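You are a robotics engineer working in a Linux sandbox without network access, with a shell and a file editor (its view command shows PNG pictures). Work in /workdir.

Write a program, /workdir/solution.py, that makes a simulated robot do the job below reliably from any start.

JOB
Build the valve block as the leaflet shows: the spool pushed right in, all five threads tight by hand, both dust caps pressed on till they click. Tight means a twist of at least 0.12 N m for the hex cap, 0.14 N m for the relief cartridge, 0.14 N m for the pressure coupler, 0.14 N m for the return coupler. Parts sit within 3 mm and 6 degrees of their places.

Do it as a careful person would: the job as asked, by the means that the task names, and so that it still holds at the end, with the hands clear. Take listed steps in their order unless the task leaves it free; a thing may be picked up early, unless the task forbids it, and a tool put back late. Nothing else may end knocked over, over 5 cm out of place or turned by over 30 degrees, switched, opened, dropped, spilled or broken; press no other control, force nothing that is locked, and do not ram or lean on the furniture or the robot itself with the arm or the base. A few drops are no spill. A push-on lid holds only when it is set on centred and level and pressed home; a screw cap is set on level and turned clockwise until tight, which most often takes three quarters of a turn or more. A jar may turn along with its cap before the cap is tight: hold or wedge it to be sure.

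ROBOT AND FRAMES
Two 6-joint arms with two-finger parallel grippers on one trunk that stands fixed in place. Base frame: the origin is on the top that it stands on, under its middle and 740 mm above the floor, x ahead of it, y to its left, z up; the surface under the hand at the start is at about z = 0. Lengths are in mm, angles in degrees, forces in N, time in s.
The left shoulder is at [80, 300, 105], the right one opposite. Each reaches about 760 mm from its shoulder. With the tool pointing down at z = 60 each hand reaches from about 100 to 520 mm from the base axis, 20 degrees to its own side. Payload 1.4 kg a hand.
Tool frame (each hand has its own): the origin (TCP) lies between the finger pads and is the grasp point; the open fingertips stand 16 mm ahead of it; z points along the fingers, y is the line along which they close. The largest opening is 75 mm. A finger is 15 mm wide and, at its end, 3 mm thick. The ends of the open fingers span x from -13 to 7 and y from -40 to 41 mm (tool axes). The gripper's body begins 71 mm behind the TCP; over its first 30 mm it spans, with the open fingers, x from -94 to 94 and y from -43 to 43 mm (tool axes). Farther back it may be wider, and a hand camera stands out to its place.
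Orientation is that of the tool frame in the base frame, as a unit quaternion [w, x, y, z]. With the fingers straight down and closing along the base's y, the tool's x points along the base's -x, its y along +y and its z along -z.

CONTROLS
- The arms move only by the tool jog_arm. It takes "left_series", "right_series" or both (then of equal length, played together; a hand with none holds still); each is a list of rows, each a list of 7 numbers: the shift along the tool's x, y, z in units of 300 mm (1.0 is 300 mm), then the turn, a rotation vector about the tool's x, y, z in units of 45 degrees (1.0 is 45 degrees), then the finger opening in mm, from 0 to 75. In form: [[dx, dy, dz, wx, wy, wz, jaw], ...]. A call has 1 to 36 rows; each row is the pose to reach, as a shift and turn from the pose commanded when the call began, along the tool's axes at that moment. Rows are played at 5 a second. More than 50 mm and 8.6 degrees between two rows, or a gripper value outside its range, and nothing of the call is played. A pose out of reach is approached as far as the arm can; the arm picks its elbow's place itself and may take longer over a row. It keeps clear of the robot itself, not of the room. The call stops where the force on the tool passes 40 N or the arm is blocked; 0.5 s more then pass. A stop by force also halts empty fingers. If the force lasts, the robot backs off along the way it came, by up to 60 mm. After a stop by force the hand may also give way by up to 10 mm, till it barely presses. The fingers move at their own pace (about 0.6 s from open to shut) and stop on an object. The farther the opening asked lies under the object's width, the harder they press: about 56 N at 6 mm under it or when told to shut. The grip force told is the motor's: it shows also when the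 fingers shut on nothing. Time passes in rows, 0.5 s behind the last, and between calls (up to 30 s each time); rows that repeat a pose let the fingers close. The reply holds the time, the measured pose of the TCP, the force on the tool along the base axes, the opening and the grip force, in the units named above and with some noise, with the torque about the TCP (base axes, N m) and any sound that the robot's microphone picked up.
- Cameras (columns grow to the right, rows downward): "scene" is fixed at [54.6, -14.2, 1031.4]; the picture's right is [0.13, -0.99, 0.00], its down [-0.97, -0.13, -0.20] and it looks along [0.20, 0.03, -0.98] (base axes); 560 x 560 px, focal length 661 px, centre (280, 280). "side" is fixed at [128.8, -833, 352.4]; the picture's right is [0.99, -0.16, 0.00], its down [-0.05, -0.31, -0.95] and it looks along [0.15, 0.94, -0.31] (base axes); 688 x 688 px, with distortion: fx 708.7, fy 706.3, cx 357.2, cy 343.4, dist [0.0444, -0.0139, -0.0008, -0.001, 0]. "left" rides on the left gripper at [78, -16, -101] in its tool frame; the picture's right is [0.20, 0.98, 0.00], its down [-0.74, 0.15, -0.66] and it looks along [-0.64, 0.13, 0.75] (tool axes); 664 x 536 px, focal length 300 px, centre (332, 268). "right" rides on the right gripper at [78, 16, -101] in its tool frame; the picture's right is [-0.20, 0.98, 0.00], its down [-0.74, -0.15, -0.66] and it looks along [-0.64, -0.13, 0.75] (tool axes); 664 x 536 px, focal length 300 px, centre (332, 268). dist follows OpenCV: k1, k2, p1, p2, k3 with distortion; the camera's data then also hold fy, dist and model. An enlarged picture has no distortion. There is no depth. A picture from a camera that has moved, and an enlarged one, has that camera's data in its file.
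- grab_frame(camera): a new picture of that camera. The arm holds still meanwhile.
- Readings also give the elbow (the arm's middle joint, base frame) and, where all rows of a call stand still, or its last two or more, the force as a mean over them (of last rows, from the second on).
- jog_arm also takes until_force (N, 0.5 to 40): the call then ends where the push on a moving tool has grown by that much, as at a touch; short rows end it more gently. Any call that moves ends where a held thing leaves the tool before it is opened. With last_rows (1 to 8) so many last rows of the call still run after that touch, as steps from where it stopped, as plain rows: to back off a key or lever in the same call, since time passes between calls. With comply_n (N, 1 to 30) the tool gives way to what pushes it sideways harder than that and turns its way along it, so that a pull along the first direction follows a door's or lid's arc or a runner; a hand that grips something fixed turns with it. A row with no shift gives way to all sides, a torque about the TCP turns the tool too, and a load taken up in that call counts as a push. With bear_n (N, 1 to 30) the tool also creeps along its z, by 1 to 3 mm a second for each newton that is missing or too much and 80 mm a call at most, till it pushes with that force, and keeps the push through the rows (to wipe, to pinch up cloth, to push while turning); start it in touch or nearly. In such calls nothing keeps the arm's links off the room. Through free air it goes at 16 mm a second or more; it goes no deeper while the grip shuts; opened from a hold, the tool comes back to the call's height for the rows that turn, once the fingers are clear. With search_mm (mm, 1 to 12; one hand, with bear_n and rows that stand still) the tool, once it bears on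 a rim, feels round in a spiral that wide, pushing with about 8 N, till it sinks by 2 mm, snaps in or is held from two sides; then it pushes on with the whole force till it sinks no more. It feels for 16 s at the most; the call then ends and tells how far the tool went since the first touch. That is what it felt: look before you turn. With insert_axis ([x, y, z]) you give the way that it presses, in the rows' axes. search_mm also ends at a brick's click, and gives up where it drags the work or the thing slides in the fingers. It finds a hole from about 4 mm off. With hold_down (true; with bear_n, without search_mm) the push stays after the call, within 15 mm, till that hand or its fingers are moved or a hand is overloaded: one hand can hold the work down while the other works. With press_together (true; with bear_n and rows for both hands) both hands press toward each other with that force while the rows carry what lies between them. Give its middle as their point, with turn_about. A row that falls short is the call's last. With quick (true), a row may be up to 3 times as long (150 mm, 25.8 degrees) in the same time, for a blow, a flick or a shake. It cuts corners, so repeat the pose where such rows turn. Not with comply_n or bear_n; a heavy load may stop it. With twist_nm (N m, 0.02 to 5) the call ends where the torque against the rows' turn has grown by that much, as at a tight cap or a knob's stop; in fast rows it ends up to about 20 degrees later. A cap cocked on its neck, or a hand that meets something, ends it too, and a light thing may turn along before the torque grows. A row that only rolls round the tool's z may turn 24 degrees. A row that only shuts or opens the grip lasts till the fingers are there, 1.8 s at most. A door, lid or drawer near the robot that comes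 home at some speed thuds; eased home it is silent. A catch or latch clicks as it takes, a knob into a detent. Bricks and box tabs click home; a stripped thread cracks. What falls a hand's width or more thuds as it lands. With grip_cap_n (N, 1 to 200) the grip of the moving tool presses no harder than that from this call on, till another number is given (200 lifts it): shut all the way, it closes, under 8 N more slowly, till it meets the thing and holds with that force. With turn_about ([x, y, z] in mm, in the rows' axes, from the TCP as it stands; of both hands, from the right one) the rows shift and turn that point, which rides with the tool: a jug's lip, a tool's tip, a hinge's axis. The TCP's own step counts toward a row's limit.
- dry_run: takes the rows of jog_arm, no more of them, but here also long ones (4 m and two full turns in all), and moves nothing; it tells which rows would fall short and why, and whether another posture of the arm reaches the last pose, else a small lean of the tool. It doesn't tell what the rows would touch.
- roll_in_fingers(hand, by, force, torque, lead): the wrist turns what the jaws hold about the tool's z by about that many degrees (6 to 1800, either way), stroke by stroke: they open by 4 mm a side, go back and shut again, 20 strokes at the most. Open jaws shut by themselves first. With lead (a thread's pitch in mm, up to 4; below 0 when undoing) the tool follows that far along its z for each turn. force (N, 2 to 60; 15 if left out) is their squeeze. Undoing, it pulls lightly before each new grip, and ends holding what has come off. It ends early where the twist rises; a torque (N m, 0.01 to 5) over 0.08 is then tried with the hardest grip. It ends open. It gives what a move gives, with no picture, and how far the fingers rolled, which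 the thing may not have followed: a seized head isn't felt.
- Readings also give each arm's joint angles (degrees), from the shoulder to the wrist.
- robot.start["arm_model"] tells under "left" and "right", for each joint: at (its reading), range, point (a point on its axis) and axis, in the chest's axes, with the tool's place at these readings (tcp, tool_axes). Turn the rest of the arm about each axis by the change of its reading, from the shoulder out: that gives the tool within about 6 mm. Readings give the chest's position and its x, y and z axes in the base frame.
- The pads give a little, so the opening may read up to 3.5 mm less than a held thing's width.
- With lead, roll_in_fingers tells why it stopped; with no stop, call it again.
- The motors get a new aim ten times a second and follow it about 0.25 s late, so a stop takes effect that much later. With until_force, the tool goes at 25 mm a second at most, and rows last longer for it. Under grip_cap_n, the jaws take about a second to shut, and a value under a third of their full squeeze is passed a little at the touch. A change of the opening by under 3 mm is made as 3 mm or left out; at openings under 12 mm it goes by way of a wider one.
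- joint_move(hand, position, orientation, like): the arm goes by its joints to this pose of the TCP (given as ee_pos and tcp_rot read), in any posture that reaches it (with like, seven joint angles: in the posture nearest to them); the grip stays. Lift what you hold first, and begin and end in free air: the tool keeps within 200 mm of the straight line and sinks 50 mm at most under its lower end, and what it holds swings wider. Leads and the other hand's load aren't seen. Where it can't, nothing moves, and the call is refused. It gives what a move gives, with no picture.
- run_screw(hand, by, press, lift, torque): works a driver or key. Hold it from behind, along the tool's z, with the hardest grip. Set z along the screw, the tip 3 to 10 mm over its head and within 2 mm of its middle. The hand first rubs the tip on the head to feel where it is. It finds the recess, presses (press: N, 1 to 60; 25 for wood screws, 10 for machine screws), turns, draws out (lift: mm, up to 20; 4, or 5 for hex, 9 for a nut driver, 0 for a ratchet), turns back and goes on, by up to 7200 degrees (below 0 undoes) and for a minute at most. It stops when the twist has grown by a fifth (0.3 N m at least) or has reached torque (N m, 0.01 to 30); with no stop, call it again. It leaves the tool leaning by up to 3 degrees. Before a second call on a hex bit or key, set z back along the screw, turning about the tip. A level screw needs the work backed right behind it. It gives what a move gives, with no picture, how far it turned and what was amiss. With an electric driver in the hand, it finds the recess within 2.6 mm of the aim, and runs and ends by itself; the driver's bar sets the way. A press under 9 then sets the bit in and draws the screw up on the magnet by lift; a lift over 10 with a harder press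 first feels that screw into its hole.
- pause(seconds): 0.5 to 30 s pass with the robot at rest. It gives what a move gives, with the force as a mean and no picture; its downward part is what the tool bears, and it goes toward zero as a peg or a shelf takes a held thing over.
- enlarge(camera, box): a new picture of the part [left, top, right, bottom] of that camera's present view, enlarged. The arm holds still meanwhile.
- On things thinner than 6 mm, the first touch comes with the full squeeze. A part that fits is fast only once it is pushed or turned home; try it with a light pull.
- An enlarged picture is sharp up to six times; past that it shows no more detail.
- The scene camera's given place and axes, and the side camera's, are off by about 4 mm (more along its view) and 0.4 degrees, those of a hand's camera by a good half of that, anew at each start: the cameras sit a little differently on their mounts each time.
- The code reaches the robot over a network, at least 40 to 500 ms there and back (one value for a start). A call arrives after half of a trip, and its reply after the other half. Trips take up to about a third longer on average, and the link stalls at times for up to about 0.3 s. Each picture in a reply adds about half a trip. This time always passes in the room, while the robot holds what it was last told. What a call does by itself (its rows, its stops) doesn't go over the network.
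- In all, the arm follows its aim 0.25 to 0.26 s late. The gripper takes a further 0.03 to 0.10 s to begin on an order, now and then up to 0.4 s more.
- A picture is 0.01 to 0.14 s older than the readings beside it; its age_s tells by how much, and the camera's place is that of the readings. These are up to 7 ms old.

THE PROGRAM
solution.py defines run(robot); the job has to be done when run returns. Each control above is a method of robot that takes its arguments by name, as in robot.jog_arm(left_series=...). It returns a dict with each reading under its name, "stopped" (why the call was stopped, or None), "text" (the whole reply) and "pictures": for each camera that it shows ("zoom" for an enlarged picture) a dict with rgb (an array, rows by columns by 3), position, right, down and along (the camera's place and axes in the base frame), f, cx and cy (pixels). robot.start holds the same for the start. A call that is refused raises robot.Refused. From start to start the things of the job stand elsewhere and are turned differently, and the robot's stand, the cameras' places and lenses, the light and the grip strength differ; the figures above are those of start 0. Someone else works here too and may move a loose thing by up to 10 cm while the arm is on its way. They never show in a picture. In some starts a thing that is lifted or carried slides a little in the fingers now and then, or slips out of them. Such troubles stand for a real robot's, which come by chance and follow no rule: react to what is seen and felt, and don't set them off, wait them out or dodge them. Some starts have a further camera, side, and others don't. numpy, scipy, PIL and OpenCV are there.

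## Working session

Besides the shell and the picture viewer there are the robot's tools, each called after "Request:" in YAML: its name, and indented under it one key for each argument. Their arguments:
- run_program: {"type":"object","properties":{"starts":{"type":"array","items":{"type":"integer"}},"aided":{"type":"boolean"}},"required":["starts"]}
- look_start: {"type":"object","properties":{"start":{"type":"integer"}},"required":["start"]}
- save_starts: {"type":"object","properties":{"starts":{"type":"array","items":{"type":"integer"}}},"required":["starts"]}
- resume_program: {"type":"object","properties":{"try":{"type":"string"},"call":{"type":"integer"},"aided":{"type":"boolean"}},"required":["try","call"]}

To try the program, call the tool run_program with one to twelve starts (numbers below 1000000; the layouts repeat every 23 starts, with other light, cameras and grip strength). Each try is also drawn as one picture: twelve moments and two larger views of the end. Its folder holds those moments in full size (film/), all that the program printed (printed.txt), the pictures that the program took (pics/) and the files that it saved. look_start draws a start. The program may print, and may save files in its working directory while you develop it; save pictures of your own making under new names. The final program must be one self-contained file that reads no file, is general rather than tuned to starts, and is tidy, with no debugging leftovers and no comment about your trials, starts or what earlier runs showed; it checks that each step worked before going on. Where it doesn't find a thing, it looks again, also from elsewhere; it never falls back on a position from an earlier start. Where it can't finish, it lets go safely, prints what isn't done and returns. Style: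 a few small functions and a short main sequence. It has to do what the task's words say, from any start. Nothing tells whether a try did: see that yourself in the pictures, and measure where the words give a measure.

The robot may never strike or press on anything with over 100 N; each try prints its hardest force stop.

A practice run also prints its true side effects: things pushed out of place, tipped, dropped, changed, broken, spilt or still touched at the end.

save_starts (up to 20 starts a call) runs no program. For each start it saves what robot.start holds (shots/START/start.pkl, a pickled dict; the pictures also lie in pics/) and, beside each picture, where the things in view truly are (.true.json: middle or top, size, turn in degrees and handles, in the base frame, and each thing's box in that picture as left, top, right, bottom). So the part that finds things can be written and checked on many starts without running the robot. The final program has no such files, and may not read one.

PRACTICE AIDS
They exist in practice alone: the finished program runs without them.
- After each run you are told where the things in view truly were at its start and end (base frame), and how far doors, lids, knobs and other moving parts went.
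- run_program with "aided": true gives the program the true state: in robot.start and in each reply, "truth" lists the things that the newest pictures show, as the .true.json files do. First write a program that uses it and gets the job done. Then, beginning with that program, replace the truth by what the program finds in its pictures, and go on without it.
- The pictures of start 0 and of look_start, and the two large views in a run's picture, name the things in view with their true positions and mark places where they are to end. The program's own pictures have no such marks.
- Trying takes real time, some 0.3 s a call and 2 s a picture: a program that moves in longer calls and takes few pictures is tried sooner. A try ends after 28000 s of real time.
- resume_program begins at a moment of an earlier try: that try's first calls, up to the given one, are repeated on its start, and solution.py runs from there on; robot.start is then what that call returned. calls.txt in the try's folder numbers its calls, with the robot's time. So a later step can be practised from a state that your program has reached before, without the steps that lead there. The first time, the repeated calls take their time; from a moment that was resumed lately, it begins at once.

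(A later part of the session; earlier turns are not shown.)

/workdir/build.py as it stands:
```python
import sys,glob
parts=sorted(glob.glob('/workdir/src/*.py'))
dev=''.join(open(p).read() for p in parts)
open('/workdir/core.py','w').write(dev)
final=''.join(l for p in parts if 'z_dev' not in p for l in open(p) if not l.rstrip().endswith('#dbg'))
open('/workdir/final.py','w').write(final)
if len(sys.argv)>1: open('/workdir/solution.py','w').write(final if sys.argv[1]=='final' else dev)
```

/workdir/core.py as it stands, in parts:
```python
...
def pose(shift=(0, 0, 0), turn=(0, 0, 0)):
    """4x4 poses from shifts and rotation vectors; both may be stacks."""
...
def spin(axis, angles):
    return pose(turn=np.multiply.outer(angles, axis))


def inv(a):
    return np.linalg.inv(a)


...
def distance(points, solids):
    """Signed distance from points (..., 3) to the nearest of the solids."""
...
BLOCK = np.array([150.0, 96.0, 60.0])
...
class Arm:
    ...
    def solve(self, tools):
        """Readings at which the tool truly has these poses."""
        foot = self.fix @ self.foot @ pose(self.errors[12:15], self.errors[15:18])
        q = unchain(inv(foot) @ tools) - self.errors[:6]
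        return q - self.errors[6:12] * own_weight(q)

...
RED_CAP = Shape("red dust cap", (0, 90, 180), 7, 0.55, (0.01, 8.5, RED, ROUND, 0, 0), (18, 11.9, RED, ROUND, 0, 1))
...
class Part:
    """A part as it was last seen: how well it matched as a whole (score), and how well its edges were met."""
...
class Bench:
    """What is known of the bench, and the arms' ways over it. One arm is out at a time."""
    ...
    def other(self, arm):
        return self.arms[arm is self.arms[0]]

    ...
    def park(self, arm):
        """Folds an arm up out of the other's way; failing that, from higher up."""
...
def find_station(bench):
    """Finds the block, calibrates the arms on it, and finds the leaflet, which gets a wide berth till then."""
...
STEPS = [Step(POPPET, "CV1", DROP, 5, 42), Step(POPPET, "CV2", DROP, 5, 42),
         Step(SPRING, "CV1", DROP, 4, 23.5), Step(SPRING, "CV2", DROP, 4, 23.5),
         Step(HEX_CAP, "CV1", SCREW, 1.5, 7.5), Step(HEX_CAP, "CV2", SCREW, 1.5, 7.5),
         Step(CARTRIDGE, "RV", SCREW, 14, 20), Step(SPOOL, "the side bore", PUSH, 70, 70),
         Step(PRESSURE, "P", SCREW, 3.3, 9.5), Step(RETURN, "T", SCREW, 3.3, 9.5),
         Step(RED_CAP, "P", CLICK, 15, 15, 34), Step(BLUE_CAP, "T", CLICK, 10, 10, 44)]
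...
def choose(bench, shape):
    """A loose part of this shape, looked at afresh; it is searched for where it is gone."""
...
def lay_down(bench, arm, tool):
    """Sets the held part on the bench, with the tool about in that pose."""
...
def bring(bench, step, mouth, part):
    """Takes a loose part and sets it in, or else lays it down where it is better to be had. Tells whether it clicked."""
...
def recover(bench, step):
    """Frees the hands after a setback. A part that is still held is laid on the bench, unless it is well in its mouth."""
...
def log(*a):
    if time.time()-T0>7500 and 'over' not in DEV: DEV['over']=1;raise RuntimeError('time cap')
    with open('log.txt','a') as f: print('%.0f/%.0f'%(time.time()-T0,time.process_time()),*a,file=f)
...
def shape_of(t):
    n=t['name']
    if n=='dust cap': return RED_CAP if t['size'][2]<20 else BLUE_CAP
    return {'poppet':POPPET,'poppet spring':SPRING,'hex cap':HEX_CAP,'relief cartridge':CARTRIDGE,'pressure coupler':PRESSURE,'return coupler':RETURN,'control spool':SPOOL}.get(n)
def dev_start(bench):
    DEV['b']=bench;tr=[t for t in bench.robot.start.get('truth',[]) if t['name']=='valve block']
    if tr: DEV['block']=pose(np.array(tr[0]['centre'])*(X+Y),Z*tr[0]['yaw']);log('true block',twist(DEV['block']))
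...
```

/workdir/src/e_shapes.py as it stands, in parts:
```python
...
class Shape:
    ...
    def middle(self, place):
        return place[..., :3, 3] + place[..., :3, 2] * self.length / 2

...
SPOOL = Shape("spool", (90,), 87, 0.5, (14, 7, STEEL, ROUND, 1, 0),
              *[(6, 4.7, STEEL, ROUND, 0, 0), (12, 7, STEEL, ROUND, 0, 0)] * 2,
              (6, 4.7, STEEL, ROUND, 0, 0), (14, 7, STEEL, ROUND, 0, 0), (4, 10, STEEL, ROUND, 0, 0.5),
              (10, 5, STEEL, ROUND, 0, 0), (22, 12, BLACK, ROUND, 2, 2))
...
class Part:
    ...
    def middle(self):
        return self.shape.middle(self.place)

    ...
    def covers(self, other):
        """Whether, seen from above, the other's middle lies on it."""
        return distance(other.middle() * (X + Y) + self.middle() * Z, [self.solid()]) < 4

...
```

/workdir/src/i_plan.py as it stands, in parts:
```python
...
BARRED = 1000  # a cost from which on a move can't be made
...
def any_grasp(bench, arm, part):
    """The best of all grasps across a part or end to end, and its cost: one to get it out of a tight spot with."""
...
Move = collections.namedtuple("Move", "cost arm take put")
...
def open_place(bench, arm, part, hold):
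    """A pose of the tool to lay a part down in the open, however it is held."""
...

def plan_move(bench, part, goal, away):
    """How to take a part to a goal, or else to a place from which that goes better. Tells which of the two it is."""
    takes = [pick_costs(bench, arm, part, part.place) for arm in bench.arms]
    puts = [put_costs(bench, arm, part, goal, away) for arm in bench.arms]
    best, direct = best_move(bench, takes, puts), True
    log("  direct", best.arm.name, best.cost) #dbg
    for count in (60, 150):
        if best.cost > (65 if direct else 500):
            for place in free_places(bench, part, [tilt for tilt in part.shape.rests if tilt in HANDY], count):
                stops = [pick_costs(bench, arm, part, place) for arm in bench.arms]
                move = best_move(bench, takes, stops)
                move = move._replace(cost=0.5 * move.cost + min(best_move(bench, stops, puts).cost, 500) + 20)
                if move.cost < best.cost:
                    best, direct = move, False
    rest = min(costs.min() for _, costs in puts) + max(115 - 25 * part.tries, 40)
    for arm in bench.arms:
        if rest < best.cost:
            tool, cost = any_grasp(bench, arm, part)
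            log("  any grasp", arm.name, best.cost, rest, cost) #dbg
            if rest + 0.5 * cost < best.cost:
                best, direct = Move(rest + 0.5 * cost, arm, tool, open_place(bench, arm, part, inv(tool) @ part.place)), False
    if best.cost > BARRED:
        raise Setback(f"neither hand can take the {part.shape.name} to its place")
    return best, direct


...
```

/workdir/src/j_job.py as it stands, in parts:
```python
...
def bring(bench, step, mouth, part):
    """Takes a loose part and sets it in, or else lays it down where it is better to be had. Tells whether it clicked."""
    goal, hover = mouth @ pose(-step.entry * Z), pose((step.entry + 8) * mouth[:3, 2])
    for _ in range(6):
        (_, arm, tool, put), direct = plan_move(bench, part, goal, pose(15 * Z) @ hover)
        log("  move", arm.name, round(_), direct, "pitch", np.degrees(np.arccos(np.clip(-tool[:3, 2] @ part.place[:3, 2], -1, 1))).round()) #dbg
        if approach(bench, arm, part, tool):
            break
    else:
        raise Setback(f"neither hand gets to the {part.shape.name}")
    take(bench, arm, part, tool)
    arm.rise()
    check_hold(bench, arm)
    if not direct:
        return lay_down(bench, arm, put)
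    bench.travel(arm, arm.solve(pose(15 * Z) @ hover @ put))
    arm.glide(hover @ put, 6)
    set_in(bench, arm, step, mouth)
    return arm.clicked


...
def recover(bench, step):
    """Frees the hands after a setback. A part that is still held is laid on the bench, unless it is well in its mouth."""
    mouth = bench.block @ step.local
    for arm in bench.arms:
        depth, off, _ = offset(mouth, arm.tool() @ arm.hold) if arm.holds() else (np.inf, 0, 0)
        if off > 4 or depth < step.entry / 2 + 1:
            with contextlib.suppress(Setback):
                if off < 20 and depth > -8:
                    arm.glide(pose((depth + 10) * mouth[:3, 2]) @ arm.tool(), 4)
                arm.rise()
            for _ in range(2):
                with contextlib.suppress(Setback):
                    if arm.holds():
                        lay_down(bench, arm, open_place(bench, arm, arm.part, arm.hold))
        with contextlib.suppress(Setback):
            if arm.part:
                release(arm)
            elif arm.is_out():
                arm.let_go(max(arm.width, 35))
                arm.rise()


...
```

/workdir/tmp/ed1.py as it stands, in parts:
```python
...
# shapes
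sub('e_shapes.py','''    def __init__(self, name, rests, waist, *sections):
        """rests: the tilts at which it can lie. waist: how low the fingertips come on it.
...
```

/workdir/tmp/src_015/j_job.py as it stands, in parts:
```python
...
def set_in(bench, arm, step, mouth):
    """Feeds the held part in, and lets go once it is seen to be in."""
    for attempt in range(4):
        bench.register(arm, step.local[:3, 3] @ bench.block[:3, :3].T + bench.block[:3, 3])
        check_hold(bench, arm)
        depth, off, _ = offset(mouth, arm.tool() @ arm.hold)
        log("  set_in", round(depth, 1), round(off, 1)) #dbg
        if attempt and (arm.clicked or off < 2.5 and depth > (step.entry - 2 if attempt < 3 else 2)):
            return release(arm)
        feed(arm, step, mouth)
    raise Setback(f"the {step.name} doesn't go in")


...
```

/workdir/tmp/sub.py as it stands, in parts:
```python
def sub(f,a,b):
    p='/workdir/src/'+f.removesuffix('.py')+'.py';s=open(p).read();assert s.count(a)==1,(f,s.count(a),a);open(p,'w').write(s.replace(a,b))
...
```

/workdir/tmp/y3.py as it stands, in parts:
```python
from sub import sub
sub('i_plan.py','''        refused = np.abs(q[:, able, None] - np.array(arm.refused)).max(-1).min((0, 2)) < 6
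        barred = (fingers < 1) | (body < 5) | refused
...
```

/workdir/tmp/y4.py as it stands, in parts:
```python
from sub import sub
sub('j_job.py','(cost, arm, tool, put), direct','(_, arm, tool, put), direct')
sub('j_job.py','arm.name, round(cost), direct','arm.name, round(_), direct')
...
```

```bash
cd /workdir; cp -r src src_bak_1300; cd tmp; cat sub.py; cat > e1.py <<'EOF'
from sub import sub
sub('j_job.py','depth < step.entry / 2 + 1:','depth < max(step.entry / 2 + 1, 7):')
sub('e_shapes.py','''        """Whether, seen from above, the other's middle lies on it."""
        return distance(''','''        """Whether, seen from above, the other's middle lies on it; the block's top may part a thing from the spool."""
        if SPOOL in (self.shape, other.shape) and (self.middle()[2] > BLOCK[2]) != (other.middle()[2] > BLOCK[2]):
            return False
        return distance(''')
sub('i_plan.py','''def plan_move(bench, part, goal, away):
    """How to take a part to a goal, or else to a place from which that goes better. Tells which of the two it is."""
''','''def plan_rescue(bench, part):
    """How to take a part out of a tight spot, by whatever grasp, and lay it down in the open."""
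    (tool, cost), arm = min(((any_grasp(bench, arm, part), arm) for arm in bench.arms), key=lambda option: option[0][1])
    log("  rescue", arm.name, cost, arm.solve(tool)) #dbg
    return Move(cost, arm, tool, open_place(bench, arm, part, inv(tool) @ part.place) if cost < 2 * BARRED else None)


def plan_move(bench, part, goal, away, cramped):
    """How to take a part to a goal, or else to a place from which that goes better. Tells which of the two it is.

    A part is cramped once a hand has failed to get at it."""
''')
sub('i_plan.py','''    for arm in bench.arms:
        if rest < best.cost:
            tool, cost = any_grasp(bench, arm, part)
            log("  any grasp", arm.name, best.cost, rest, cost) #dbg
            if rest + 0.5 * cost < best.cost:
                best, direct = Move(rest + 0.5 * cost, arm, tool, open_place(bench, arm, part, inv(tool) @ part.place)), False
''','''    if rest < best.cost or cramped:
        move = plan_rescue(bench, part)
        if rest + 0.5 * move.cost < (BARRED if cramped else best.cost):
            best, direct = move._replace(cost=rest + 0.5 * move.cost), False
''')
sub('j_job.py','''    for _ in range(6):
        (_, arm, tool, put), direct = plan_move(bench, part, goal, pose(15 * Z) @ hover)
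''','''    for attempt in range(4):
        (_, arm, tool, put), direct = plan_move(bench, part, goal, pose(15 * Z) @ hover, attempt > 1)
''')
EOF
python3 e1.py; cd ..; grep -n "red dust\|no approach\|!! dry" runs/028_start205/log.txt | head -40
```

```text
def sub(f,a,b):
    p='/workdir/src/'+f.removesuffix('.py')+'.py';s=open(p).read();assert s.count(a)==1,(f,s.count(a),a);open(p,'w').write(s.replace(a,b))
def between(f,a,b,new):
    p='/workdir/src/'+f.removesuffix('.py')+'.py';s=open(p).read();i=s.index(a);j=s.index(b,i) if b else len(s);open(p,'w').write(s[:i]+new+s[j:])
144:969/146    guess red dust cap 0.76 [ 39.9 176.4   9. ]
146:977/147      #48 red dust cap 1.56
204:1338/208   part red dust cap 0.89 1.56 [-198.4 -186.1   11. ] 1 
901:4358/511 == red dust cap at P
903:4376/513      #224 red dust cap 1.58
907:4387/518 !! dry left [-134.     3.3  138.4   64.1  -19.6   38.9] 36 row 35, 36 (row 35: the arm would meet the robot's body; short by 21.0 mm and 1.0 degrees; no clear posture reaches the last pose from here)
908:4387/518 !! no approach left [-134.     2.5  137.8   65.5  -19.6   38.9]
912:4398/523 !! dry left [-126.7  -12.   143.4   60.3  -12.5   49.3] 36 row 33, 34, 35, 36 (row 33: the arm would meet the robot's body; short by 5.0 mm and 3.0 degrees; no clear posture reaches the last pose from here)
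913:4402/525 !! dry left [-126.7  -12.   143.4   60.3  -12.5   49.3] 36 row 34, 35, 36 (row 34: the arm would meet the robot's body; short by 12.0 mm and 4.0 degrees; no clear posture reaches the last pose from here)
914:4402/525 !! no approach left [-126.7  -12.7  142.6   61.7  -12.5   49.3]
920:4413/528 !! setback the red dust cap isn't where it was
924:4427/530    guess red dust cap 0.82 [ 6.7 90.1  9. ]
926:4430/531      #228 red dust cap 1.59
932:4440/534      #230 red dust cap 1.46
989:4620/547 !! dry left [ 59.6   2.3 139.9  67.4   8.2 -12.9] 10 row 9, 10 (row 9: the arm would meet the robot's body; short by 11.0 mm and 0.0 degrees; no clear posture reaches the last pose from here; it does wit
990:4620/548 !! dry left [ 59.6   2.3 139.9  67.4   8.2 -12.9] 14 row 13, 14 (row 13: the arm would meet the robot's body; short by 11.0 mm and 0.0 degrees; no clear posture reaches the last pose from here; it does w
991:4621/548 !! dry left [ 59.6   2.3 139.9  67.4   8.2 -12.9] 24 row 23, 24 (row 23: the arm would meet the robot's body; short by 10.0 mm and 0.0 degrees; no clear posture reaches the last pose from here; it does w
992:4622/548 !! dry left [ 59.6   2.3 139.9  67.4   8.2 -12.9] 28 row 27, 28 (row 27: the arm would meet the robot's body; short by 9.0 mm and 0.0 degrees; no clear posture reaches the last pose from here; it does wi
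993:4622/548 !! no approach left [ 59.6   1.5 139.2  68.8   8.2 -12.9]
```

```bash
cd /workdir/tmp; python3 - <<'EOF'
from sub import sub
sub('i_plan.py',' @ part.place) if cost < 2 * BARRED else None)',' @ part.place))')
EOF
cd ..; python3 build.py; cat > tmp/exp21.py <<'EOF'

def set_in(bench, arm, step, mouth):
    log('DIRECT got it');lay_down(bench, arm, open_place(bench, arm, arm.part, arm.hold))

def run(robot):
    bench=Bench(robot);dev_start(bench)
    find_station(bench)
    for t in robot.start['truth']:
        s=shape_of(t)
        if s: bench.parts.append(Part(s,pose(t['centre'])@spin(Z,t['yaw'])@spin(X,t['tilt'])@pose(-s.length/2*Z)))
    if not any(p.shape is RED_CAP for p in bench.parts): bench.parts.append(Part(RED_CAP,pose((41,178,0))))
    step=STEPS[10]
    for k in range(3):
        part=choose(bench,RED_CAP);log('cap at',part.middle())
        try:
            bring(bench,step,bench.block@step.local,part);log('DONE',part.middle());break
        except Setback as e:
            log('!! setback',e);recover(bench,step)
    for a in bench.arms: bench.park(a)
    log('end')
EOF
cat core.py tmp/exp21.py > solution.py
```

```text
(no output)
```

Request:
run_program:
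  starts: [228,21,44,67,90,113]
  aided: true

```text
start 228: the program ran to its end; ended at 191 s after 132 calls; force stops 0; side effects: none; picture: runs/032_start228/film.png
truly, at the start (base frame, mm): poppet middle [318.0, 135.0, 9.0], turned 96.0 degrees; poppet spring middle [279.0, 255.0, 8.0], turned -109.0 degrees; poppet middle [235.0, 98.0, 9.0], turned -171.0 degrees; poppet spring middle [300.0, -106.0, 10.0], turned 149.0 degrees; control spool middle [175.0, -268.0, 23.0], turned 180.0 degrees; hex cap middle [390.0, 225.0, 10.0], turned -2.0 degrees; hex cap middle [336.0, 60.0, 10.0], turned 58.0 degrees; relief cartridge middle [177.0, 90.0, 13.0], turned 132.0 degrees; pressure coupler middle [347.0, -9.0, 12.0], turned 98.0 degrees; return coupler middle [57.0, -136.0, 14.0], turned 44.0 degrees; dust cap middle [41.0, 178.0, 9.0], turned -59.0 degrees; dust cap middle [132.0, 351.0, 11.0], turned 157.0 degrees; leaflet middle [530.0, -76.0, 133.0], turned -96.0 degrees; seal box middle [653.0, 395.0, 30.0], turned -100.0 degrees; valve block middle [225.0, -20.0, 34.0], turned -90.0 degrees; carton middle [645.0, -530.0, 55.0], turned -89.0 degrees
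truly, at the end (base frame, mm): poppet middle [318.0, 135.0, 9.0], turned 96.0 degrees; poppet spring middle [279.0, 255.0, 8.0], turned -109.0 degrees; poppet middle [235.0, 98.0, 9.0], turned -171.0 degrees; poppet spring middle [300.0, -106.0, 10.0], turned 149.0 degrees; control spool middle [175.0, -268.0, 23.0], turned 180.0 degrees; hex cap middle [390.0, 225.0, 10.0], turned -2.0 degrees; hex cap middle [336.0, 60.0, 10.0], turned 58.0 degrees; relief cartridge middle [177.0, 90.0, 13.0], turned 132.0 degrees; pressure coupler middle [347.0, -9.0, 12.0], turned 98.0 degrees; return coupler middle [57.0, -136.0, 14.0], turned 44.0 degrees; dust cap middle [367.0, -394.0, 9.0], turned -128.0 degrees; dust cap middle [132.0, 351.0, 11.0], turned 157.0 degrees

start 21: the program ran to its end; ended at 268 s after 166 calls; force stops 0; side effects: none; picture: runs/032_start21/film.png
truly, at the start (base frame, mm): poppet middle [318.0, 135.0, 9.0], turned 96.0 degrees; poppet spring middle [279.0, 255.0, 8.0], turned -109.0 degrees; poppet middle [235.0, 98.0, 9.0], turned -171.0 degrees; poppet spring middle [300.0, -106.0, 10.0], turned 149.0 degrees; control spool middle [175.0, -268.0, 23.0], turned 180.0 degrees; hex cap middle [390.0, 225.0, 10.0], turned -2.0 degrees; hex cap middle [336.0, 60.0, 10.0], turned 58.0 degrees; relief cartridge middle [177.0, 90.0, 13.0], turned 132.0 degrees; pressure coupler middle [347.0, -9.0, 12.0], turned 98.0 degrees; return coupler middle [57.0, -136.0, 14.0], turned 44.0 degrees; dust cap middle [41.0, 178.0, 9.0], turned -59.0 degrees; leaflet middle [530.0, -76.0, 133.0], turned -96.0 degrees; seal box middle [653.0, 395.0, 30.0], turned -100.0 degrees; valve block middle [225.0, -20.0, 34.0],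 turned -90.0 degrees; carton middle [645.0, -530.0, 55.0], turned -89.0 degrees
truly, at the end (base frame, mm): poppet middle [318.0, 135.0, 9.0], turned 96.0 degrees; poppet spring middle [279.0, 255.0, 8.0], turned -109.0 degrees; poppet middle [235.0, 98.0, 9.0], turned -171.0 degrees; poppet spring middle [300.0, -106.0, 10.0], turned 149.0 degrees; control spool middle [175.0, -268.0, 23.0], turned 180.0 degrees; hex cap middle [390.0, 225.0, 10.0], turned -2.0 degrees; hex cap middle [336.0, 60.0, 10.0], turned 58.0 degrees; relief cartridge middle [177.0, 90.0, 13.0], turned 132.0 degrees; pressure coupler middle [347.0, -9.0, 12.0], turned 98.0 degrees; return coupler middle [57.0, -136.0, 14.0], turned 44.0 degrees; dust cap middle [408.0, 374.0, 9.0], turned 29.0 degrees; dust cap middle [132.0, 351.0, 11.0], turned 157.0 degrees

start 44: the program ran to its end; ended at 193 s after 128 calls; force stops 0; side effects: none; picture: runs/032_start44/film.png
truly, at the start (base frame, mm): poppet middle [318.0, 135.0, 9.0], turned 96.0 degrees; poppet spring middle [279.0, 255.0, 8.0], turned -109.0 degrees; poppet middle [235.0, 98.0, 9.0], turned -171.0 degrees; poppet spring middle [300.0, -106.0, 10.0], turned 149.0 degrees; control spool middle [175.0, -268.0, 23.0], turned 180.0 degrees; hex cap middle [390.0, 225.0, 10.0], turned -2.0 degrees; hex cap middle [336.0, 60.0, 10.0], turned 58.0 degrees; relief cartridge middle [177.0, 90.0, 13.0], turned 132.0 degrees; pressure coupler middle [347.0, -9.0, 12.0], turned 98.0 degrees; return coupler middle [57.0, -136.0, 14.0], turned 44.0 degrees; dust cap middle [41.0, 178.0, 9.0], turned -59.0 degrees; dust cap middle [132.0, 351.0, 11.0], turned 157.0 degrees; leaflet middle [530.0, -76.0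, 133.0], turned -96.0 degrees; seal box middle [653.0, 395.0, 30.0], turned -100.0 degrees; valve block middle [225.0, -20.0, 34.0], turned -90.0 degrees; carton middle [645.0, -530.0, 55.0], turned -89.0 degrees
truly, at the end (base frame, mm): poppet middle [318.0, 135.0, 9.0], turned 96.0 degrees; poppet spring middle [279.0, 255.0, 8.0], turned -109.0 degrees; poppet middle [235.0, 98.0, 9.0], turned -171.0 degrees; poppet spring middle [300.0, -106.0, 10.0], turned 149.0 degrees; control spool middle [175.0, -268.0, 23.0], turned 180.0 degrees; hex cap middle [390.0, 225.0, 10.0], turned -2.0 degrees; hex cap middle [336.0, 60.0, 10.0], turned 58.0 degrees; relief cartridge middle [177.0, 90.0, 13.0], turned 132.0 degrees; pressure coupler middle [347.0, -9.0, 12.0], turned 98.0 degrees; return coupler middle [57.0, -136.0, 14.0], turned 44.0 degrees; dust cap middle [419.0, -408.0, 9.0], turned -124.0 degrees; dust cap middle [132.0, 351.0, 11.0], turned 157.0 degrees

start 67: the program ran to its end; ended at 195 s after 127 calls; force stops 0; side effects: none; picture: runs/032_start67/film.png
truly, at the start (base frame, mm): poppet middle [318.0, 135.0, 9.0], turned 96.0 degrees; poppet spring middle [279.0, 255.0, 8.0], turned -109.0 degrees; poppet middle [235.0, 98.0, 9.0], turned -171.0 degrees; poppet spring middle [300.0, -106.0, 10.0], turned 149.0 degrees; control spool middle [175.0, -268.0, 23.0], turned 180.0 degrees; hex cap middle [390.0, 225.0, 10.0], turned -2.0 degrees; hex cap middle [336.0, 60.0, 10.0], turned 58.0 degrees; relief cartridge middle [177.0, 90.0, 13.0], turned 132.0 degrees; pressure coupler middle [347.0, -9.0, 12.0], turned 98.0 degrees; return coupler middle [57.0, -136.0, 14.0], turned 44.0 degrees; dust cap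 middle [41.0, 178.0, 9.0], turned -59.0 degrees; dust cap middle [132.0, 351.0, 11.0], turned 157.0 degrees; leaflet middle [530.0, -76.0, 133.0], turned -96.0 degrees; seal box middle [653.0, 395.0, 30.0], turned -100.0 degrees; valve block middle [225.0, -20.0, 34.0], turned -90.0 degrees; carton middle [645.0, -530.0, 55.0], turned -89.0 degrees
truly, at the end (base frame, mm): poppet middle [318.0, 135.0, 9.0], turned 96.0 degrees; poppet spring middle [279.0, 255.0, 8.0], turned -109.0 degrees; poppet middle [235.0, 98.0, 9.0], turned -171.0 degrees; poppet spring middle [300.0, -106.0, 10.0], turned 149.0 degrees; control spool middle [175.0, -268.0, 23.0], turned 180.0 degrees; hex cap middle [390.0, 225.0, 10.0], turned -2.0 degrees; hex cap middle [336.0, 60.0, 10.0], turned 58.0 degrees; relief cartridge middle [177.0, 90.0, 13.0], turned 132.0 degrees; pressure coupler middle [347.0, -9.0, 12.0], turned 98.0 degrees; return coupler middle [57.0, -136.0, 14.0], turned 44.0 degrees; dust cap middle [419.0, -383.0, 9.0], turned -116.0 degrees; dust cap middle [132.0, 351.0, 11.0], turned 157.0 degrees

start 90: the program ran to its end; ended at 146 s after 119 calls; force stops 0; side effects: none; picture: runs/032_start90/film.png
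truly, at the start (base frame, mm): poppet middle [318.0, 135.0, 9.0], turned 96.0 degrees; poppet spring middle [279.0, 255.0, 8.0], turned -109.0 degrees; poppet middle [235.0, 98.0, 9.0], turned -171.0 degrees; poppet spring middle [300.0, -106.0, 10.0], turned 149.0 degrees; control spool middle [175.0, -268.0, 23.0], turned 180.0 degrees; hex cap middle [390.0, 225.0, 10.0], turned -2.0 degrees; hex cap middle [336.0, 60.0, 10.0], turned 58.0 degrees; relief cartridge middle [177.0, 90.0, 13.0], turned 132.0 degrees; pressure coupler middle [347.0, -9.0, 12.0], turned 98.0 degrees; return coupler middle [57.0, -136.0, 14.0], turned 44.0 degrees; dust cap middle [41.0, 178.0, 9.0], turned -59.0 degrees; dust cap middle [132.0, 351.0, 11.0], turned 157.0 degrees; leaflet middle [530.0, -76.0, 133.0], turned -96.0 degrees; seal box middle [653.0, 395.0, 30.0], turned -100.0 degrees; valve block middle [225.0, -20.0, 34.0], turned -90.0 degrees; carton middle [645.0, -530.0, 55.0], turned -89.0 degrees
truly, at the end (base frame, mm): poppet middle [318.0, 135.0, 9.0], turned 96.0 degrees; poppet spring middle [279.0, 255.0, 8.0], turned -109.0 degrees; poppet middle [235.0, 98.0, 9.0], turned -171.0 degrees; poppet spring middle [300.0, -106.0, 10.0], turned 149.0 degrees; control spool middle [175.0, -268.0, 23.0], turned 180.0 degrees; hex cap middle [390.0, 225.0, 10.0], turned -2.0 degrees; hex cap middle [336.0, 60.0, 10.0], turned 58.0 degrees; relief cartridge middle [177.0, 90.0, 13.0], turned 132.0 degrees; pressure coupler middle [347.0, -9.0, 12.0], turned 98.0 degrees; return coupler middle [57.0, -136.0, 14.0], turned 44.0 degrees; dust cap middle [359.0, 316.0, 9.0], turned 85.0 degrees; dust cap middle [132.0, 351.0, 11.0], turned 157.0 degrees

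start 113: the program ran to its end; ended at 172 s after 129 calls; force stops 0; side effects: none; picture: runs/032_start113/film.png
truly, at the start (base frame, mm): poppet middle [318.0, 135.0, 9.0], turned 96.0 degrees; poppet spring middle [279.0, 255.0, 8.0], turned -109.0 degrees; poppet middle [235.0, 98.0, 9.0], turned -171.0 degrees; poppet spring middle [300.0, -106.0, 10.0], turned 149.0 degrees; control spool middle [175.0, -268.0, 23.0], turned 180.0 degrees; hex cap middle [390.0, 225.0, 10.0], turned -2.0 degrees; hex cap middle [336.0, 60.0, 10.0], turned 58.0 degrees; relief cartridge middle [177.0, 90.0, 13.0], turned 132.0 degrees; pressure coupler middle [347.0, -9.0, 12.0], turned 98.0 degrees; return coupler middle [57.0, -136.0, 14.0], turned 44.0 degrees; dust cap middle [41.0, 178.0, 9.0], turned -59.0 degrees; dust cap middle [132.0, 351.0, 11.0], turned 157.0 degrees; leaflet middle [530.0, -76.0, 133.0], turned -96.0 degrees; seal box middle [653.0, 395.0, 30.0], turned -100.0 degrees; valve block middle [225.0, -20.0, 34.0], turned -90.0 degrees; carton middle [645.0, -530.0, 55.0], turned -89.0 degrees
truly, at the end (base frame, mm): poppet middle [318.0, 135.0, 9.0], turned 96.0 degrees; poppet spring middle [279.0, 255.0, 8.0], turned -109.0 degrees; poppet middle [235.0, 98.0, 9.0], turned -171.0 degrees; poppet spring middle [300.0, -106.0, 10.0], turned 149.0 degrees; control spool middle [175.0, -268.0, 23.0], turned 180.0 degrees; hex cap middle [390.0, 225.0, 10.0], turned -2.0 degrees; hex cap middle [336.0, 60.0, 10.0], turned 58.0 degrees; relief cartridge middle [177.0, 90.0, 13.0], turned 132.0 degrees; pressure coupler middle [347.0, -9.0, 12.0], turned 98.0 degrees; return coupler middle [57.0, -136.0, 14.0],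 turned 44.0 degrees; dust cap middle [369.0, -407.0, 9.0], turned -130.0 degrees; dust cap middle [132.0, 351.0, 11.0], turned 157.0 degrees
```

```bash
cd /workdir; python3 build.py final; for s in 228 21 44 67 90 113; do echo "== $s"; sed -n '/cap at/,$p' runs/032_start$s/log.txt | grep -v "settle\|rivals\|#" | cut -c1-200; done
```

```text
== 228
133/15 cap at [ 38.1 175.6  11. ]
134/15   direct left 40.032959322641084
134/15   move left 40 True pitch 15.0
134/15   play 23.799883687412564 23.8 [8.8 8.8 8.8 8.8]
137/16 !! dry left [-87.5  -1.7 134.9  62.7   2.9  -4.6] 14 row 11, 12, 13, 14 (row 11: the arm would meet the robot's body; short by 11.0 mm and 1.0 degrees; another posture of the arm reaches the la
138/16 !! dry left [-87.5  -1.7 134.9  62.7   2.9  -4.6] 15 row 12, 13, 14, 15 (row 12: the arm would meet the robot's body; short by 10.0 mm and 1.0 degrees; another posture of the arm reaches the la
139/16 !! dry left [-87.5  -1.7 134.9  62.7   2.9  -4.6] 26 row 23, 24, 25, 26 (row 23: the arm would meet the robot's body; short by 8.0 mm and 1.0 degrees; another posture of the arm reaches the las
139/16 !! dry left [-87.5  -1.7 134.9  62.7   2.9  -4.6] 31 row 28, 29, 30, 31 (row 28: the arm would meet the robot's body; short by 7.0 mm and 0.0 degrees; another posture of the arm reaches the las
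139/16 !! no approach left [-87.4  -2.3 134.1  64.    2.9  -4.6]
140/17   direct right 43.80462418851529
140/17   move right 44 True pitch 40.0
140/17   play 23.79988368741258 23.8 [8.8 8.9 8.9 8.9]
164/20   pre 0.76 [ 1.   0.4 -1.8]
172/20   grip 23.0 23.79988368741258
177/20   in hand 0.75 [-1.1  0.8  3. ] 0.7 23.0
197/24 DIRECT got it
209/25   slid? 0.39 0.71
209/25   in hand 0.71 [ 0.9  0.1 -2.6] 22.9 23.0
218/25 DONE [ 384.7 -392.3   14.6]
222/25 end
== 21
130/15 cap at [ 40.4 179.7  11.1]
131/16   direct left 50.84527246744189
131/16   move left 51 True pitch 15.0
131/16   play 23.791482634725014 23.8 [8.7 8.7 8.7 8.7]
134/16 !! dry left [-86.   -2.  135.2  62.4   3.6  -5.8] 11 row 7, 8, 9, 10, 11 (row 7: the arm would meet the robot's body; short by 4.0 mm and 2.0 degrees; another posture of the arm reaches the las
134/17 !! dry left [-86.   -2.  135.2  62.4   3.6  -5.8] 12 row 8, 9, 10, 11, 12 (row 8: the arm would meet the robot's body; short by 4.0 mm and 1.0 degrees; another posture of the arm reaches the la
135/17 !! dry left [-86.   -2.  135.2  62.4   3.6  -5.8] 17 row 13, 14, 15, 16, 17 (row 13: the arm would meet the robot's body; short by 4.0 mm and 1.0 degrees; another posture of the arm reaches the
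136/17 !! dry left [-86.   -2.  135.2  62.4   3.6  -5.8] 23 row 19, 20, 21, 22, 23 (row 19: the arm would meet the robot's body; short by 4.0 mm and 1.0 degrees; another posture of the arm reaches the
136/17 !! no approach left [-86.   -2.6 134.5  63.7   3.6  -5.8]
136/17   direct left 53.47260475800054
136/17   move left 53 True pitch 0.0
136/17   play 23.791482634724993 23.8 [8.6 8.7 8.7 8.7]
139/18 !! dry left [-89.2 -19.2 144.3  55.8   0.5  -9.9] 13 row 10, 11, 12, 13 (row 10: the arm would meet the robot's body; short by 11.0 mm and 1.0 degrees; no clear posture reaches the last pose fr
140/18 !! dry left [-89.2 -19.2 144.3  55.8   0.5  -9.9] 22 row 19, 20, 21, 22 (row 19: the arm would meet the robot's body; short by 10.0 mm and 1.0 degrees; no clear posture reaches the last pose fr
140/18 !! dry left [-89.2 -19.2 144.3  55.8   0.5  -9.9] 26 row 23, 24, 25, 26 (row 23: the arm would meet the robot's body; short by 11.0 mm and 1.0 degrees; no clear posture reaches the last pose fr
141/18 !! dry left [-89.2 -19.2 144.3  55.8   0.5  -9.9] 21 row 18, 19, 20, 21 (row 18: the arm would meet the robot's body; short by 11.0 mm and 0.0 degrees; no clear posture reaches the last pose fr
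141/18 !! no approach left [-89.1 -19.7 143.4  57.2   0.5  -9.8]
141/19   direct right 56.38252603159879
154/29   rescue right 12.46073079956514 [97.2 27.6 96.9 22.2 19.3 32. ]
155/30   move right 102 False pitch 38.0
155/30   play 23.799818927365916 23.8 [5.3 5.3 5.3 5.3]
177/35 !! dry right [97.2 28.  97.5 21.2 19.3 32. ] 36 row 36 (row 36: the arm would meet the robot's body; short by 8.0 mm and 0.0 degrees; another posture of the arm reaches the last pose)
187/36   pre 0.81 [ 0.6 -2.1 -1.8]
189/36 !! short right [96.9 28.3 97.  22.  20.1 31.6] [97.4 27.6 97.6 22.1 19.7 32.1] row 1 (row 1: the arm would meet the robot's body; short by 4.0 mm and 0.0 degrees)
192/36   grip 22.9 23.799818927365916
195/36 !! lag [97.1 24.6 91.8 29.7 19.6 31.3] [97.3 26.7 95.2 25.1 19.7 31.7] [0. 0. 0. 0. 0. 0.]
197/36 !! short right [97.1 24.6 91.8 29.7 19.6 31.3] [97.3 26.7 95.2 25.1 19.6 31.7] row 5 (row 5: the arm would meet the robot's body; short by 5.0 mm and 0.0 degrees)
199/36 !! setback the right arm was stopped: it fell short
200/36 !! lag [97.  24.2 89.5 32.7 19.5 31.5] [97.3 26.7 95.1 25.8 19.7 31.7] [0. 0. 0. 0. 0. 0.]
203/36 !! short right [97.  24.2 89.5 32.7 19.5 31.5] [97.3 26.7 95.1 25.8 19.6 31.7] row 2 (row 2: the arm would meet the robot's body; short by 7.0 mm and 0.0 degrees)
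263/56 cap at [ 40.2 177.7  11.2]
263/57   direct left 54.22527911810431
263/57   move left 54 True pitch 15.0
264/57   play 23.786876451099918 23.8 [3.9 4.7 5.4 6.1]
271/60 !! dry left [-127.   -12.2  143.6   61.   -11.5   56.6] 36 row 33, 34, 35, 36 (row 33: the arm would meet the robot's body; short by 3.0 mm and 2.0 degrees; no clear posture reaches the last po
273/60 !! dry left [-127.   -12.2  143.6   61.   -11.5   56.6] 36 row 33, 34, 35, 36 (row 33: the arm would meet the robot's body; short by 4.0 mm and 3.0 degrees; no clear posture reaches the last po
275/61 !! dry left [-127.   -12.2  143.6   61.   -11.5   56.6] 36 row 34, 35, 36 (row 34: the arm would meet the robot's body; short by 8.0 mm and 2.0 degrees; no clear posture reaches the last pose f
275/61 !! no approach left [-127.   -12.8  142.8   62.4  -11.5   56.6]
276/62   direct left 54.301518675797894
276/62   move left 54 True pitch 30.0
276/62   play 23.786876451099882 23.8 [5.4 6.3 6.8 7.3]
282/64 !! dry left [-128.8    7.3  134.5   66.3  -16.4   37.6] 36 row 34, 35, 36 (row 34: the arm would meet the robot's body; short by 11.0 mm and 1.0 degrees; no clear posture reaches the last pose 
284/65 !! dry left [-128.8    7.3  134.5   66.3  -16.4   37.6] 36 row 33, 34, 35, 36 (row 33: the arm would meet the robot's body; short by 5.0 mm and 2.0 degrees; no clear posture reaches the last po
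286/66 !! dry left [-128.8    7.3  134.5   66.3  -16.4   37.6] 36 row 35, 36 (row 35: the arm would meet the robot's body; short by 19.0 mm and 0.0 degrees; no clear posture reaches the last pose from
286/66 !! no approach left [-128.7    6.6  134.    67.6  -16.4   37.6]
287/67   direct left 56.70947381168722
298/78   rescue left 12.761501952743622 [-90.4 -13.1 139.7  58.7  -0.7 -10.4]
299/79   move left 102 False pitch 2.0
299/79   play 23.7941612472086 23.8 [8.  8.  8.  8.1]
314/80   pre 0.7 [-0.  -0.5  1.5]
321/80   grip 23.0 23.7941612472086
325/80   in hand 0.74 [-1.1  0.1  0.9] 2.0 23.0
335/80   in hand 0.77 [-0.2  0.1  0.2] 0.3 23.0
343/80 DONE [408.5 374.4   9.5]
347/80 end
== 44
133/17 cap at [ 40.  180.6  11.5]
134/17   direct left 37.07756271453994
134/17   move left 37 True pitch 15.0
134/17   play 23.78421610186784 23.8 [9.3 9.3 9.3 9.3]
137/18 !! dry left [-87.9  -1.9 134.9  62.5   2.7  -4.9] 12 row 9, 10, 11, 12 (row 9: the arm would meet the robot's body; short by 8.0 mm and 1.0 degrees; another posture of the arm reaches the last 
138/18 !! dry left [-87.9  -1.9 134.9  62.5   2.7  -4.9] 12 row 9, 10, 11, 12 (row 9: the arm would meet the robot's body; short by 11.0 mm and 0.0 degrees; another posture of the arm reaches the last
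138/18 !! dry left [-87.9  -1.9 134.9  62.5   2.7  -4.9] 17 row 14, 15, 16, 17 (row 14: the arm would meet the robot's body; short by 10.0 mm and 0.0 degrees; another posture of the arm reaches the la
139/18 !! dry left [-87.9  -1.9 134.9  62.5   2.7  -4.9] 23 row 20, 21, 22, 23 (row 20: the arm would meet the robot's body; short by 10.0 mm and 1.0 degrees; another posture of the arm reaches the la
139/18 !! no approach left [-87.9  -2.5 134.2  63.8   2.7  -4.9]
139/19   direct right 41.31962433533077
139/19   move right 41 True pitch 40.0
139/19   play 23.784216101867873 23.8 [9.  9.3 9.3 9.3]
159/22   pre 0.72 [ 2.4 -2.  -2.4]
164/22   grip 23.0 23.784216101867873
168/22   in hand 0.76 [-1.6 -0.2  1.1] 0.6 23.0
204/29 DIRECT got it
222/33   in hand 0.8 [-0.4 -0.   0.5] 0.2 23.0
231/33 DONE [ 419.4 -406.8    8.9]
234/33 end
== 67
127/15 cap at [ 39.8 178.8  11.5]
128/16   direct right 49.47575245135966
128/16   move right 49 True pitch 40.0
128/16   play 23.709519461140175 23.8 [8.7 9.2 9.4 9.4]
143/20 !! dry right [99.9 29.3 94.8 26.6 27.7 43.8] 36 row 34, 35, 36 (row 34: the arm would meet the robot's body; short by 27.0 mm and 2.0 degrees; another posture of the arm reaches the last pose)
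145/22 !! no approach right [99.9 28.9 94.1 27.6 27.7 43.8]
145/23   direct left 54.06957194687794
145/23   move left 54 True pitch 15.0
145/23   play 23.709519461140175 23.8 [9.3 9.3 9.3 9.3]
149/23 !! dry left [-85.5  -2.2 135.2  62.5   3.7  -7.7] 25 row 21, 22, 23, 24, 25 (row 21: the arm would meet the robot's body; short by 6.0 mm and 2.0 degrees; another posture of the arm reaches the
149/23 !! dry left [-85.5  -2.2 135.2  62.5   3.7  -7.7] 25 row 21, 22, 23, 24, 25 (row 21: the arm would meet the robot's body; short by 6.0 mm and 2.0 degrees; another posture of the arm reaches the
150/23 !! dry left [-85.5  -2.2 135.2  62.5   3.7  -7.7] 27 row 23, 24, 25, 26, 27 (row 23: the arm would meet the robot's body; short by 5.0 mm and 2.0 degrees; another posture of the arm reaches the
151/23 !! dry left [-85.5  -2.2 135.2  62.5   3.7  -7.7] 27 row 23, 24, 25, 26, 27 (row 23: the arm would meet the robot's body; short by 13.0 mm and 4.0 degrees; another posture of the arm reaches th
151/23 !! dry left [-85.5  -2.2 135.2  62.5   3.7  -7.7] 27 row 23, 24, 25, 26, 27 (row 23: the arm would meet the robot's body; short by 5.0 mm and 2.0 degrees; another posture of the arm reaches the
151/23 !! no approach left [-85.5  -2.8 134.5  63.9   3.7  -7.7]
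153/24   direct left 56.04968441601331
164/33   rescue right 8.68201357243038 [98.  27.  98.5 20.6 20.8 32.2]
165/34   move right 100 False pitch 39.0
165/34   play 23.798575917950515 23.8 [5.2 5.2 5.2 5.3]
191/40   pre 0.69 [ 1.2  0.1 -1.8]
195/40   grip 23.0 23.798575917950515
200/40   in hand 0.75 [-0.4  0.3  1.7] 0.5 23.0
234/46   in hand 0.79 [-0.2 -0.   0.2] 0.3 23.0
243/46 DONE [ 424.3 -382.8    8.7]
246/46 end
== 90
124/15 cap at [ 39.6 179.6  10.8]
125/15   direct left 49.38371784755462
125/15   move left 49 True pitch 15.0
125/15   play 23.68204427714324 23.8 [8.5 8.5 8.5 8.5]
130/16 !! short left [-90.4  -3.6 128.3  73.7   1.8  -2.8] [-90.2  -4.1 127.5  72.8   1.   -2.6] row 11 (row 11: the arm would meet the robot's body; short by 6.0 mm and 1.0 degrees)
133/16   pre 0.67 [ 0.  -0.8  1.1]
137/16   grip 23.0 23.68204427714324
141/16   in hand 0.73 [-0.5 -0.   0.8] 0.5 23.0
152/16 DIRECT got it
160/17   in hand 0.72 [-0.  0.  0.] 0.1 23.0
167/17 DONE [357.6 316.7  10.3]
171/17 end
== 113
130/16 cap at [ 40.7 180.1  11.2]
131/17   direct left 34.890051682307586
131/17   move left 35 True pitch 15.0
131/17   play 23.78229616046432 23.8 [8.9 8.9 8.9 8.9]
134/17 !! dry left [-87.9  -1.4 134.7  62.7   2.8  -4. ] 13 row 10, 11, 12, 13 (row 10: the arm would meet the robot's body; short by 8.0 mm and 0.0 degrees; another posture of the arm reaches the las
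135/17 !! dry left [-87.9  -1.4 134.7  62.7   2.8  -4. ] 13 row 10, 11, 12, 13 (row 10: the arm would meet the robot's body; short by 11.0 mm and 0.0 degrees; another posture of the arm reaches the la
135/17 !! dry left [-87.9  -1.4 134.7  62.7   2.8  -4. ] 21 row 18, 19, 20, 21 (row 18: the arm would meet the robot's body; short by 8.0 mm and 1.0 degrees; another posture of the arm reaches the las
136/17 !! dry left [-87.9  -1.4 134.7  62.7   2.8  -4. ] 23 row 20, 21, 22, 23 (row 20: the arm would meet the robot's body; short by 7.0 mm and 0.0 degrees; another posture of the arm reaches the las
136/17 !! no approach left [-87.9  -2.  133.9  64.    2.8  -4. ]
136/18   direct right 41.447309585792894
136/18   move right 41 True pitch 40.0
136/18   play 23.782296160464316 23.8 [8.8 8.8 8.9 8.9]
156/22   pre 0.74 [ 0.9 -1.5 -1.6]
162/22   grip 23.0 23.782296160464316
166/22   in hand 0.73 [-1.1  0.2  1.2] 0.7 23.0
178/23 DIRECT got it
189/24   in hand 0.84 [ 0.4  0.2 -0.5] 5.1 23.0
198/24 DONE [ 369.5 -405.1    9.3]
202/24 end
```

```bash
cd /workdir/runs/030_start228; cat printed.txt | cut -c1-200; wc -l calls.txt; grep -n "" calls.txt | tail -150 | cut -c1-170 | awk 'NR%3==0'
```

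```text
red dust cap at P: neither hand gets to the red dust cap
red dust cap at P: neither hand gets to the red dust cap
red dust cap at P: neither hand gets to the red dust cap
red dust cap at P: neither hand gets to the red dust cap
red dust cap at P: neither hand gets to the red dust cap
red dust cap at P: neither hand gets to the red dust cap
red dust cap at P: neither hand gets to the red dust cap
red dust cap at P: neither hand gets to the red dust cap
red dust cap at P: neither hand gets to the red dust cap
red dust cap at P: neither hand can take the red dust cap to its place
red dust cap at P: neither hand can take the red dust cap to its place
red dust cap at P: neither hand can take the red dust cap to its place
Giving up: the red dust cap at P could not be fitted. Not done: red dust cap at P, blue dust cap at T.
1835 calls.txt
1688:1688 4275.1 s dry_run
1691:1691 4278.9 s enlarge
1694:1694 4293.1 s jog_arm
1697:1697 4296.8 s dry_run
1700:1700 4308.8 s joint_move
1703:1703 4310.9 s jog_arm
1706:1706 4313.0 s dry_run
1709:1709 4319.4 s enlarge
1712:1712 4323.9 s joint_move
1715:1715 4333.0 s jog_arm
1718:1718 4335.4 s enlarge
1721:1721 4338.9 s joint_move
1724:1724 4345.2 s jog_arm
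1727:1727 4350.2 s jog_arm
1730:1730 4352.4 s dry_run
1733:1733 4355.9 s enlarge
1736:1736 4359.6 s joint_move
1739:1739 4363.9 s jog_arm
1742:1742 4366.4 s dry_run
1745:1745 4371.8 s enlarge
1748:1748 4394.6 s dry_run
1751:1751 4417.8 s jog_arm
1754:1754 4423.0 s joint_move
1757:1757 4462.9 s dry_run
1760:1760 4497.6 s dry_run
1763:1763 4531.1 s jog_arm
1766:1766 4562.9 s dry_run
1769:1769 4564.3 s dry_run
1772:1772 4570.4 s joint_move
1775:1775 4602.6 s dry_run
1778:1778 4603.8 s dry_run
1781:1781 4627.3 s dry_run
1784:1784 4658.5 s jog_arm
1787:1787 4661.1 s dry_run
1790:1790 4691.9 s dry_run
1793:1793 4693.1 s dry_run
1796:1796 4760.1 s jog_arm
1799:1799 4763.6 s dry_run
1802:1802 4766.6 s enlarge
1805:1805 4802.1 s jog_arm
1808:1808 4834.3 s dry_run
1811:1811 4835.8 s dry_run
1814:1814 4871.8 s dry_run
1817:1817 4908.3 s dry_run
1820:1820 4941.2 s jog_arm
1823:1823 4942.4 s dry_run
1826:1826 4973.3 s dry_run
1829:1829 4978.5 s enlarge
1832:1832 5012.2 s jog_arm
1835:1835 5017.4 s joint_move
```

View /workdir/runs/030_start228/film.png

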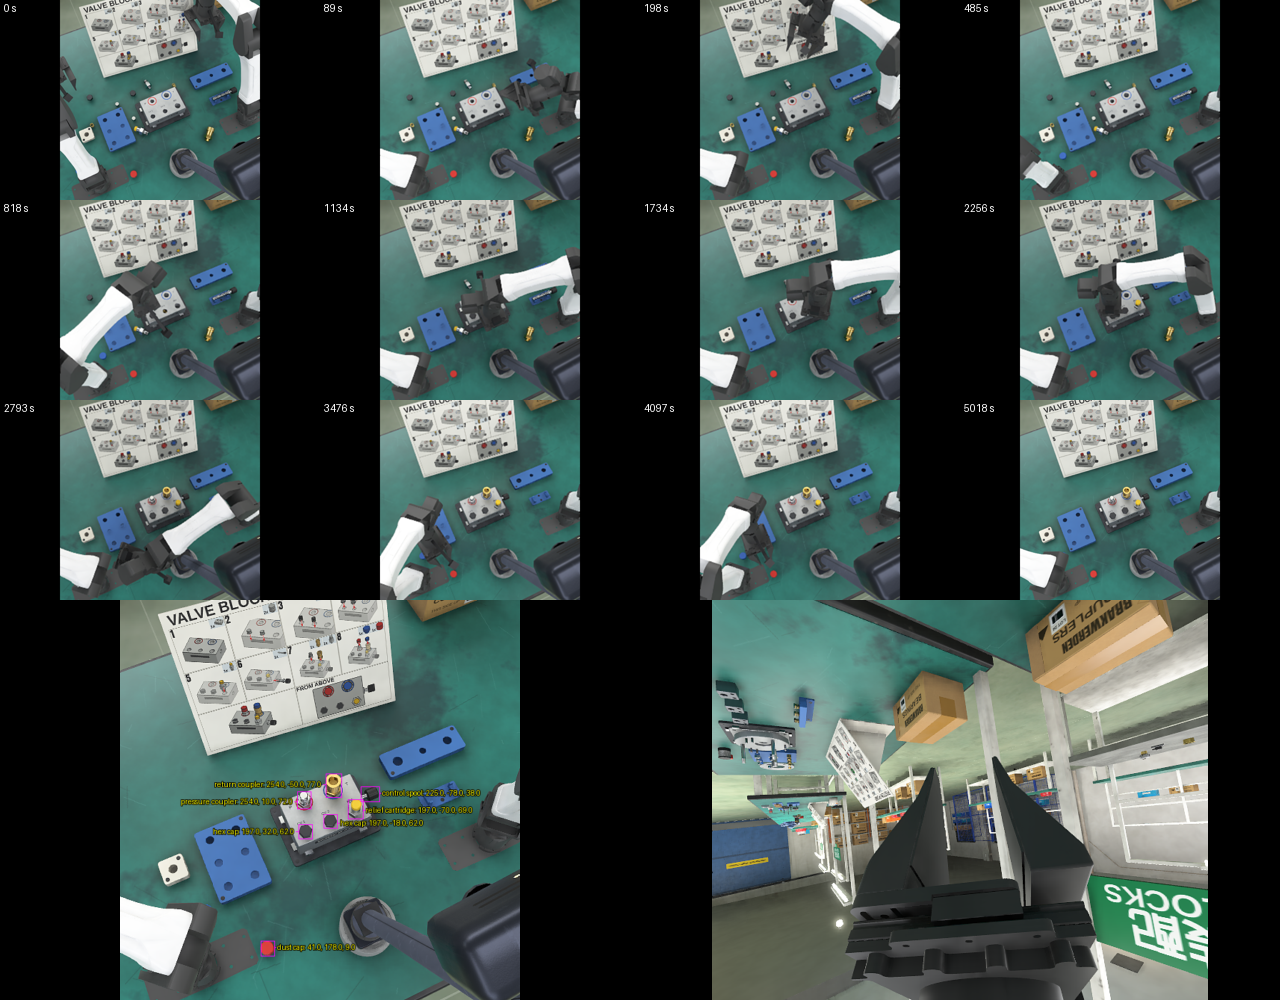

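```bash
cd /workdir/runs/030_start228; awk '$2>2700 && $2<3300 {printf "%s:%s ", $2, substr($4,1,3)}' calls.txt | fold -w 220; echo; ls pics | tail -30 | tr '\n' ' '; ls film
```

```text
2700.7:jog 2701.7:jog 2703.7:jog 2704.7:dry 2705.8:jog 2706.8:joi 2707.0:enl 2721.0:jog 2721.2:dry 2725.0:jog 2726.0:joi 2745.8:jog 2746.0:dry 2746.4:dry 2746.8:dry 2747.1:dry 2747.4:dry 2758.4:jog 2760.9:dry 2768.5:jog 
2770.3:pau 2771.3:joi 2793.4:jog 2793.6:dry 2801.0:jog 2802.0:joi 2802.2:dry 2802.7:dry 2803.1:dry 2803.4:dry 2803.8:dry 2834.8:jog 2865.8:jog 2874.6:dry 2879.2:jog 2880.2:joi 2880.5:enl 2911.5:jog 2913.0:dry 2914.2:dry 
2936.7:jog 2937.5:dry 2937.9:dry 2938.2:dry 2938.6:dry 2969.5:jog 3000.5:jog 3001.3:dry 3001.7:dry 3002.1:dry 3002.6:dry 3029.0:jog 3031.0:dry 3031.6:dry 3032.0:dry 3032.8:dry 3058.6:jog 3062.6:dry 3063.3:dry 3065.2:jog 
3066.2:jog 3067.7:jog 3068.7:dry 3069.8:jog 3070.8:joi 3071.0:enl 3096.3:jog 3097.1:dry 3097.8:dry 3098.2:dry 3098.5:dry 3127.7:jog 3129.2:dry 3129.6:dry 3130.7:dry 3131.2:dry 3158.7:jog 3163.0:dry 3165.8:dry 3195.5:jog 
3197.4:dry 3198.0:dry 3198.4:dry 3198.9:dry 3227.6:jog 3230.7:dry 3259.3:jog 3264.3:dry 3266.4:jog 3267.4:jog 3269.2:jog 3270.3:dry 3271.7:jog 3272.6:joi 3272.9:enl 
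846_zoom.json 846_zoom.png 850_zoom.json 850_zoom.png 862_zoom.json 862_zoom.png 867_zoom.json 867_zoom.png 872_zoom.json 872_zoom.png 877_zoom.json 877_zoom.png 878_zoom.json 878_zoom.png 900_zoom.json 900_zoom.png 901_zoom.json 901_zoom.png 908_zoom.json 908_zoom.png 909_zoom.json 909_zoom.png 917_zoom.json 917_zoom.png 989_zoom.json 989_zoom.png 990_zoom.json 990_zoom.png 994_zoom.json 994_zoom.png 00_0s.png
01_89s.png
02_198s.png
03_485s.png
04_818s.png
05_1134s.png
06_1734s.png
07_2256s.png
08_2793s.png
09_3476s.png
10_4097s.png
11_5018s.png
```

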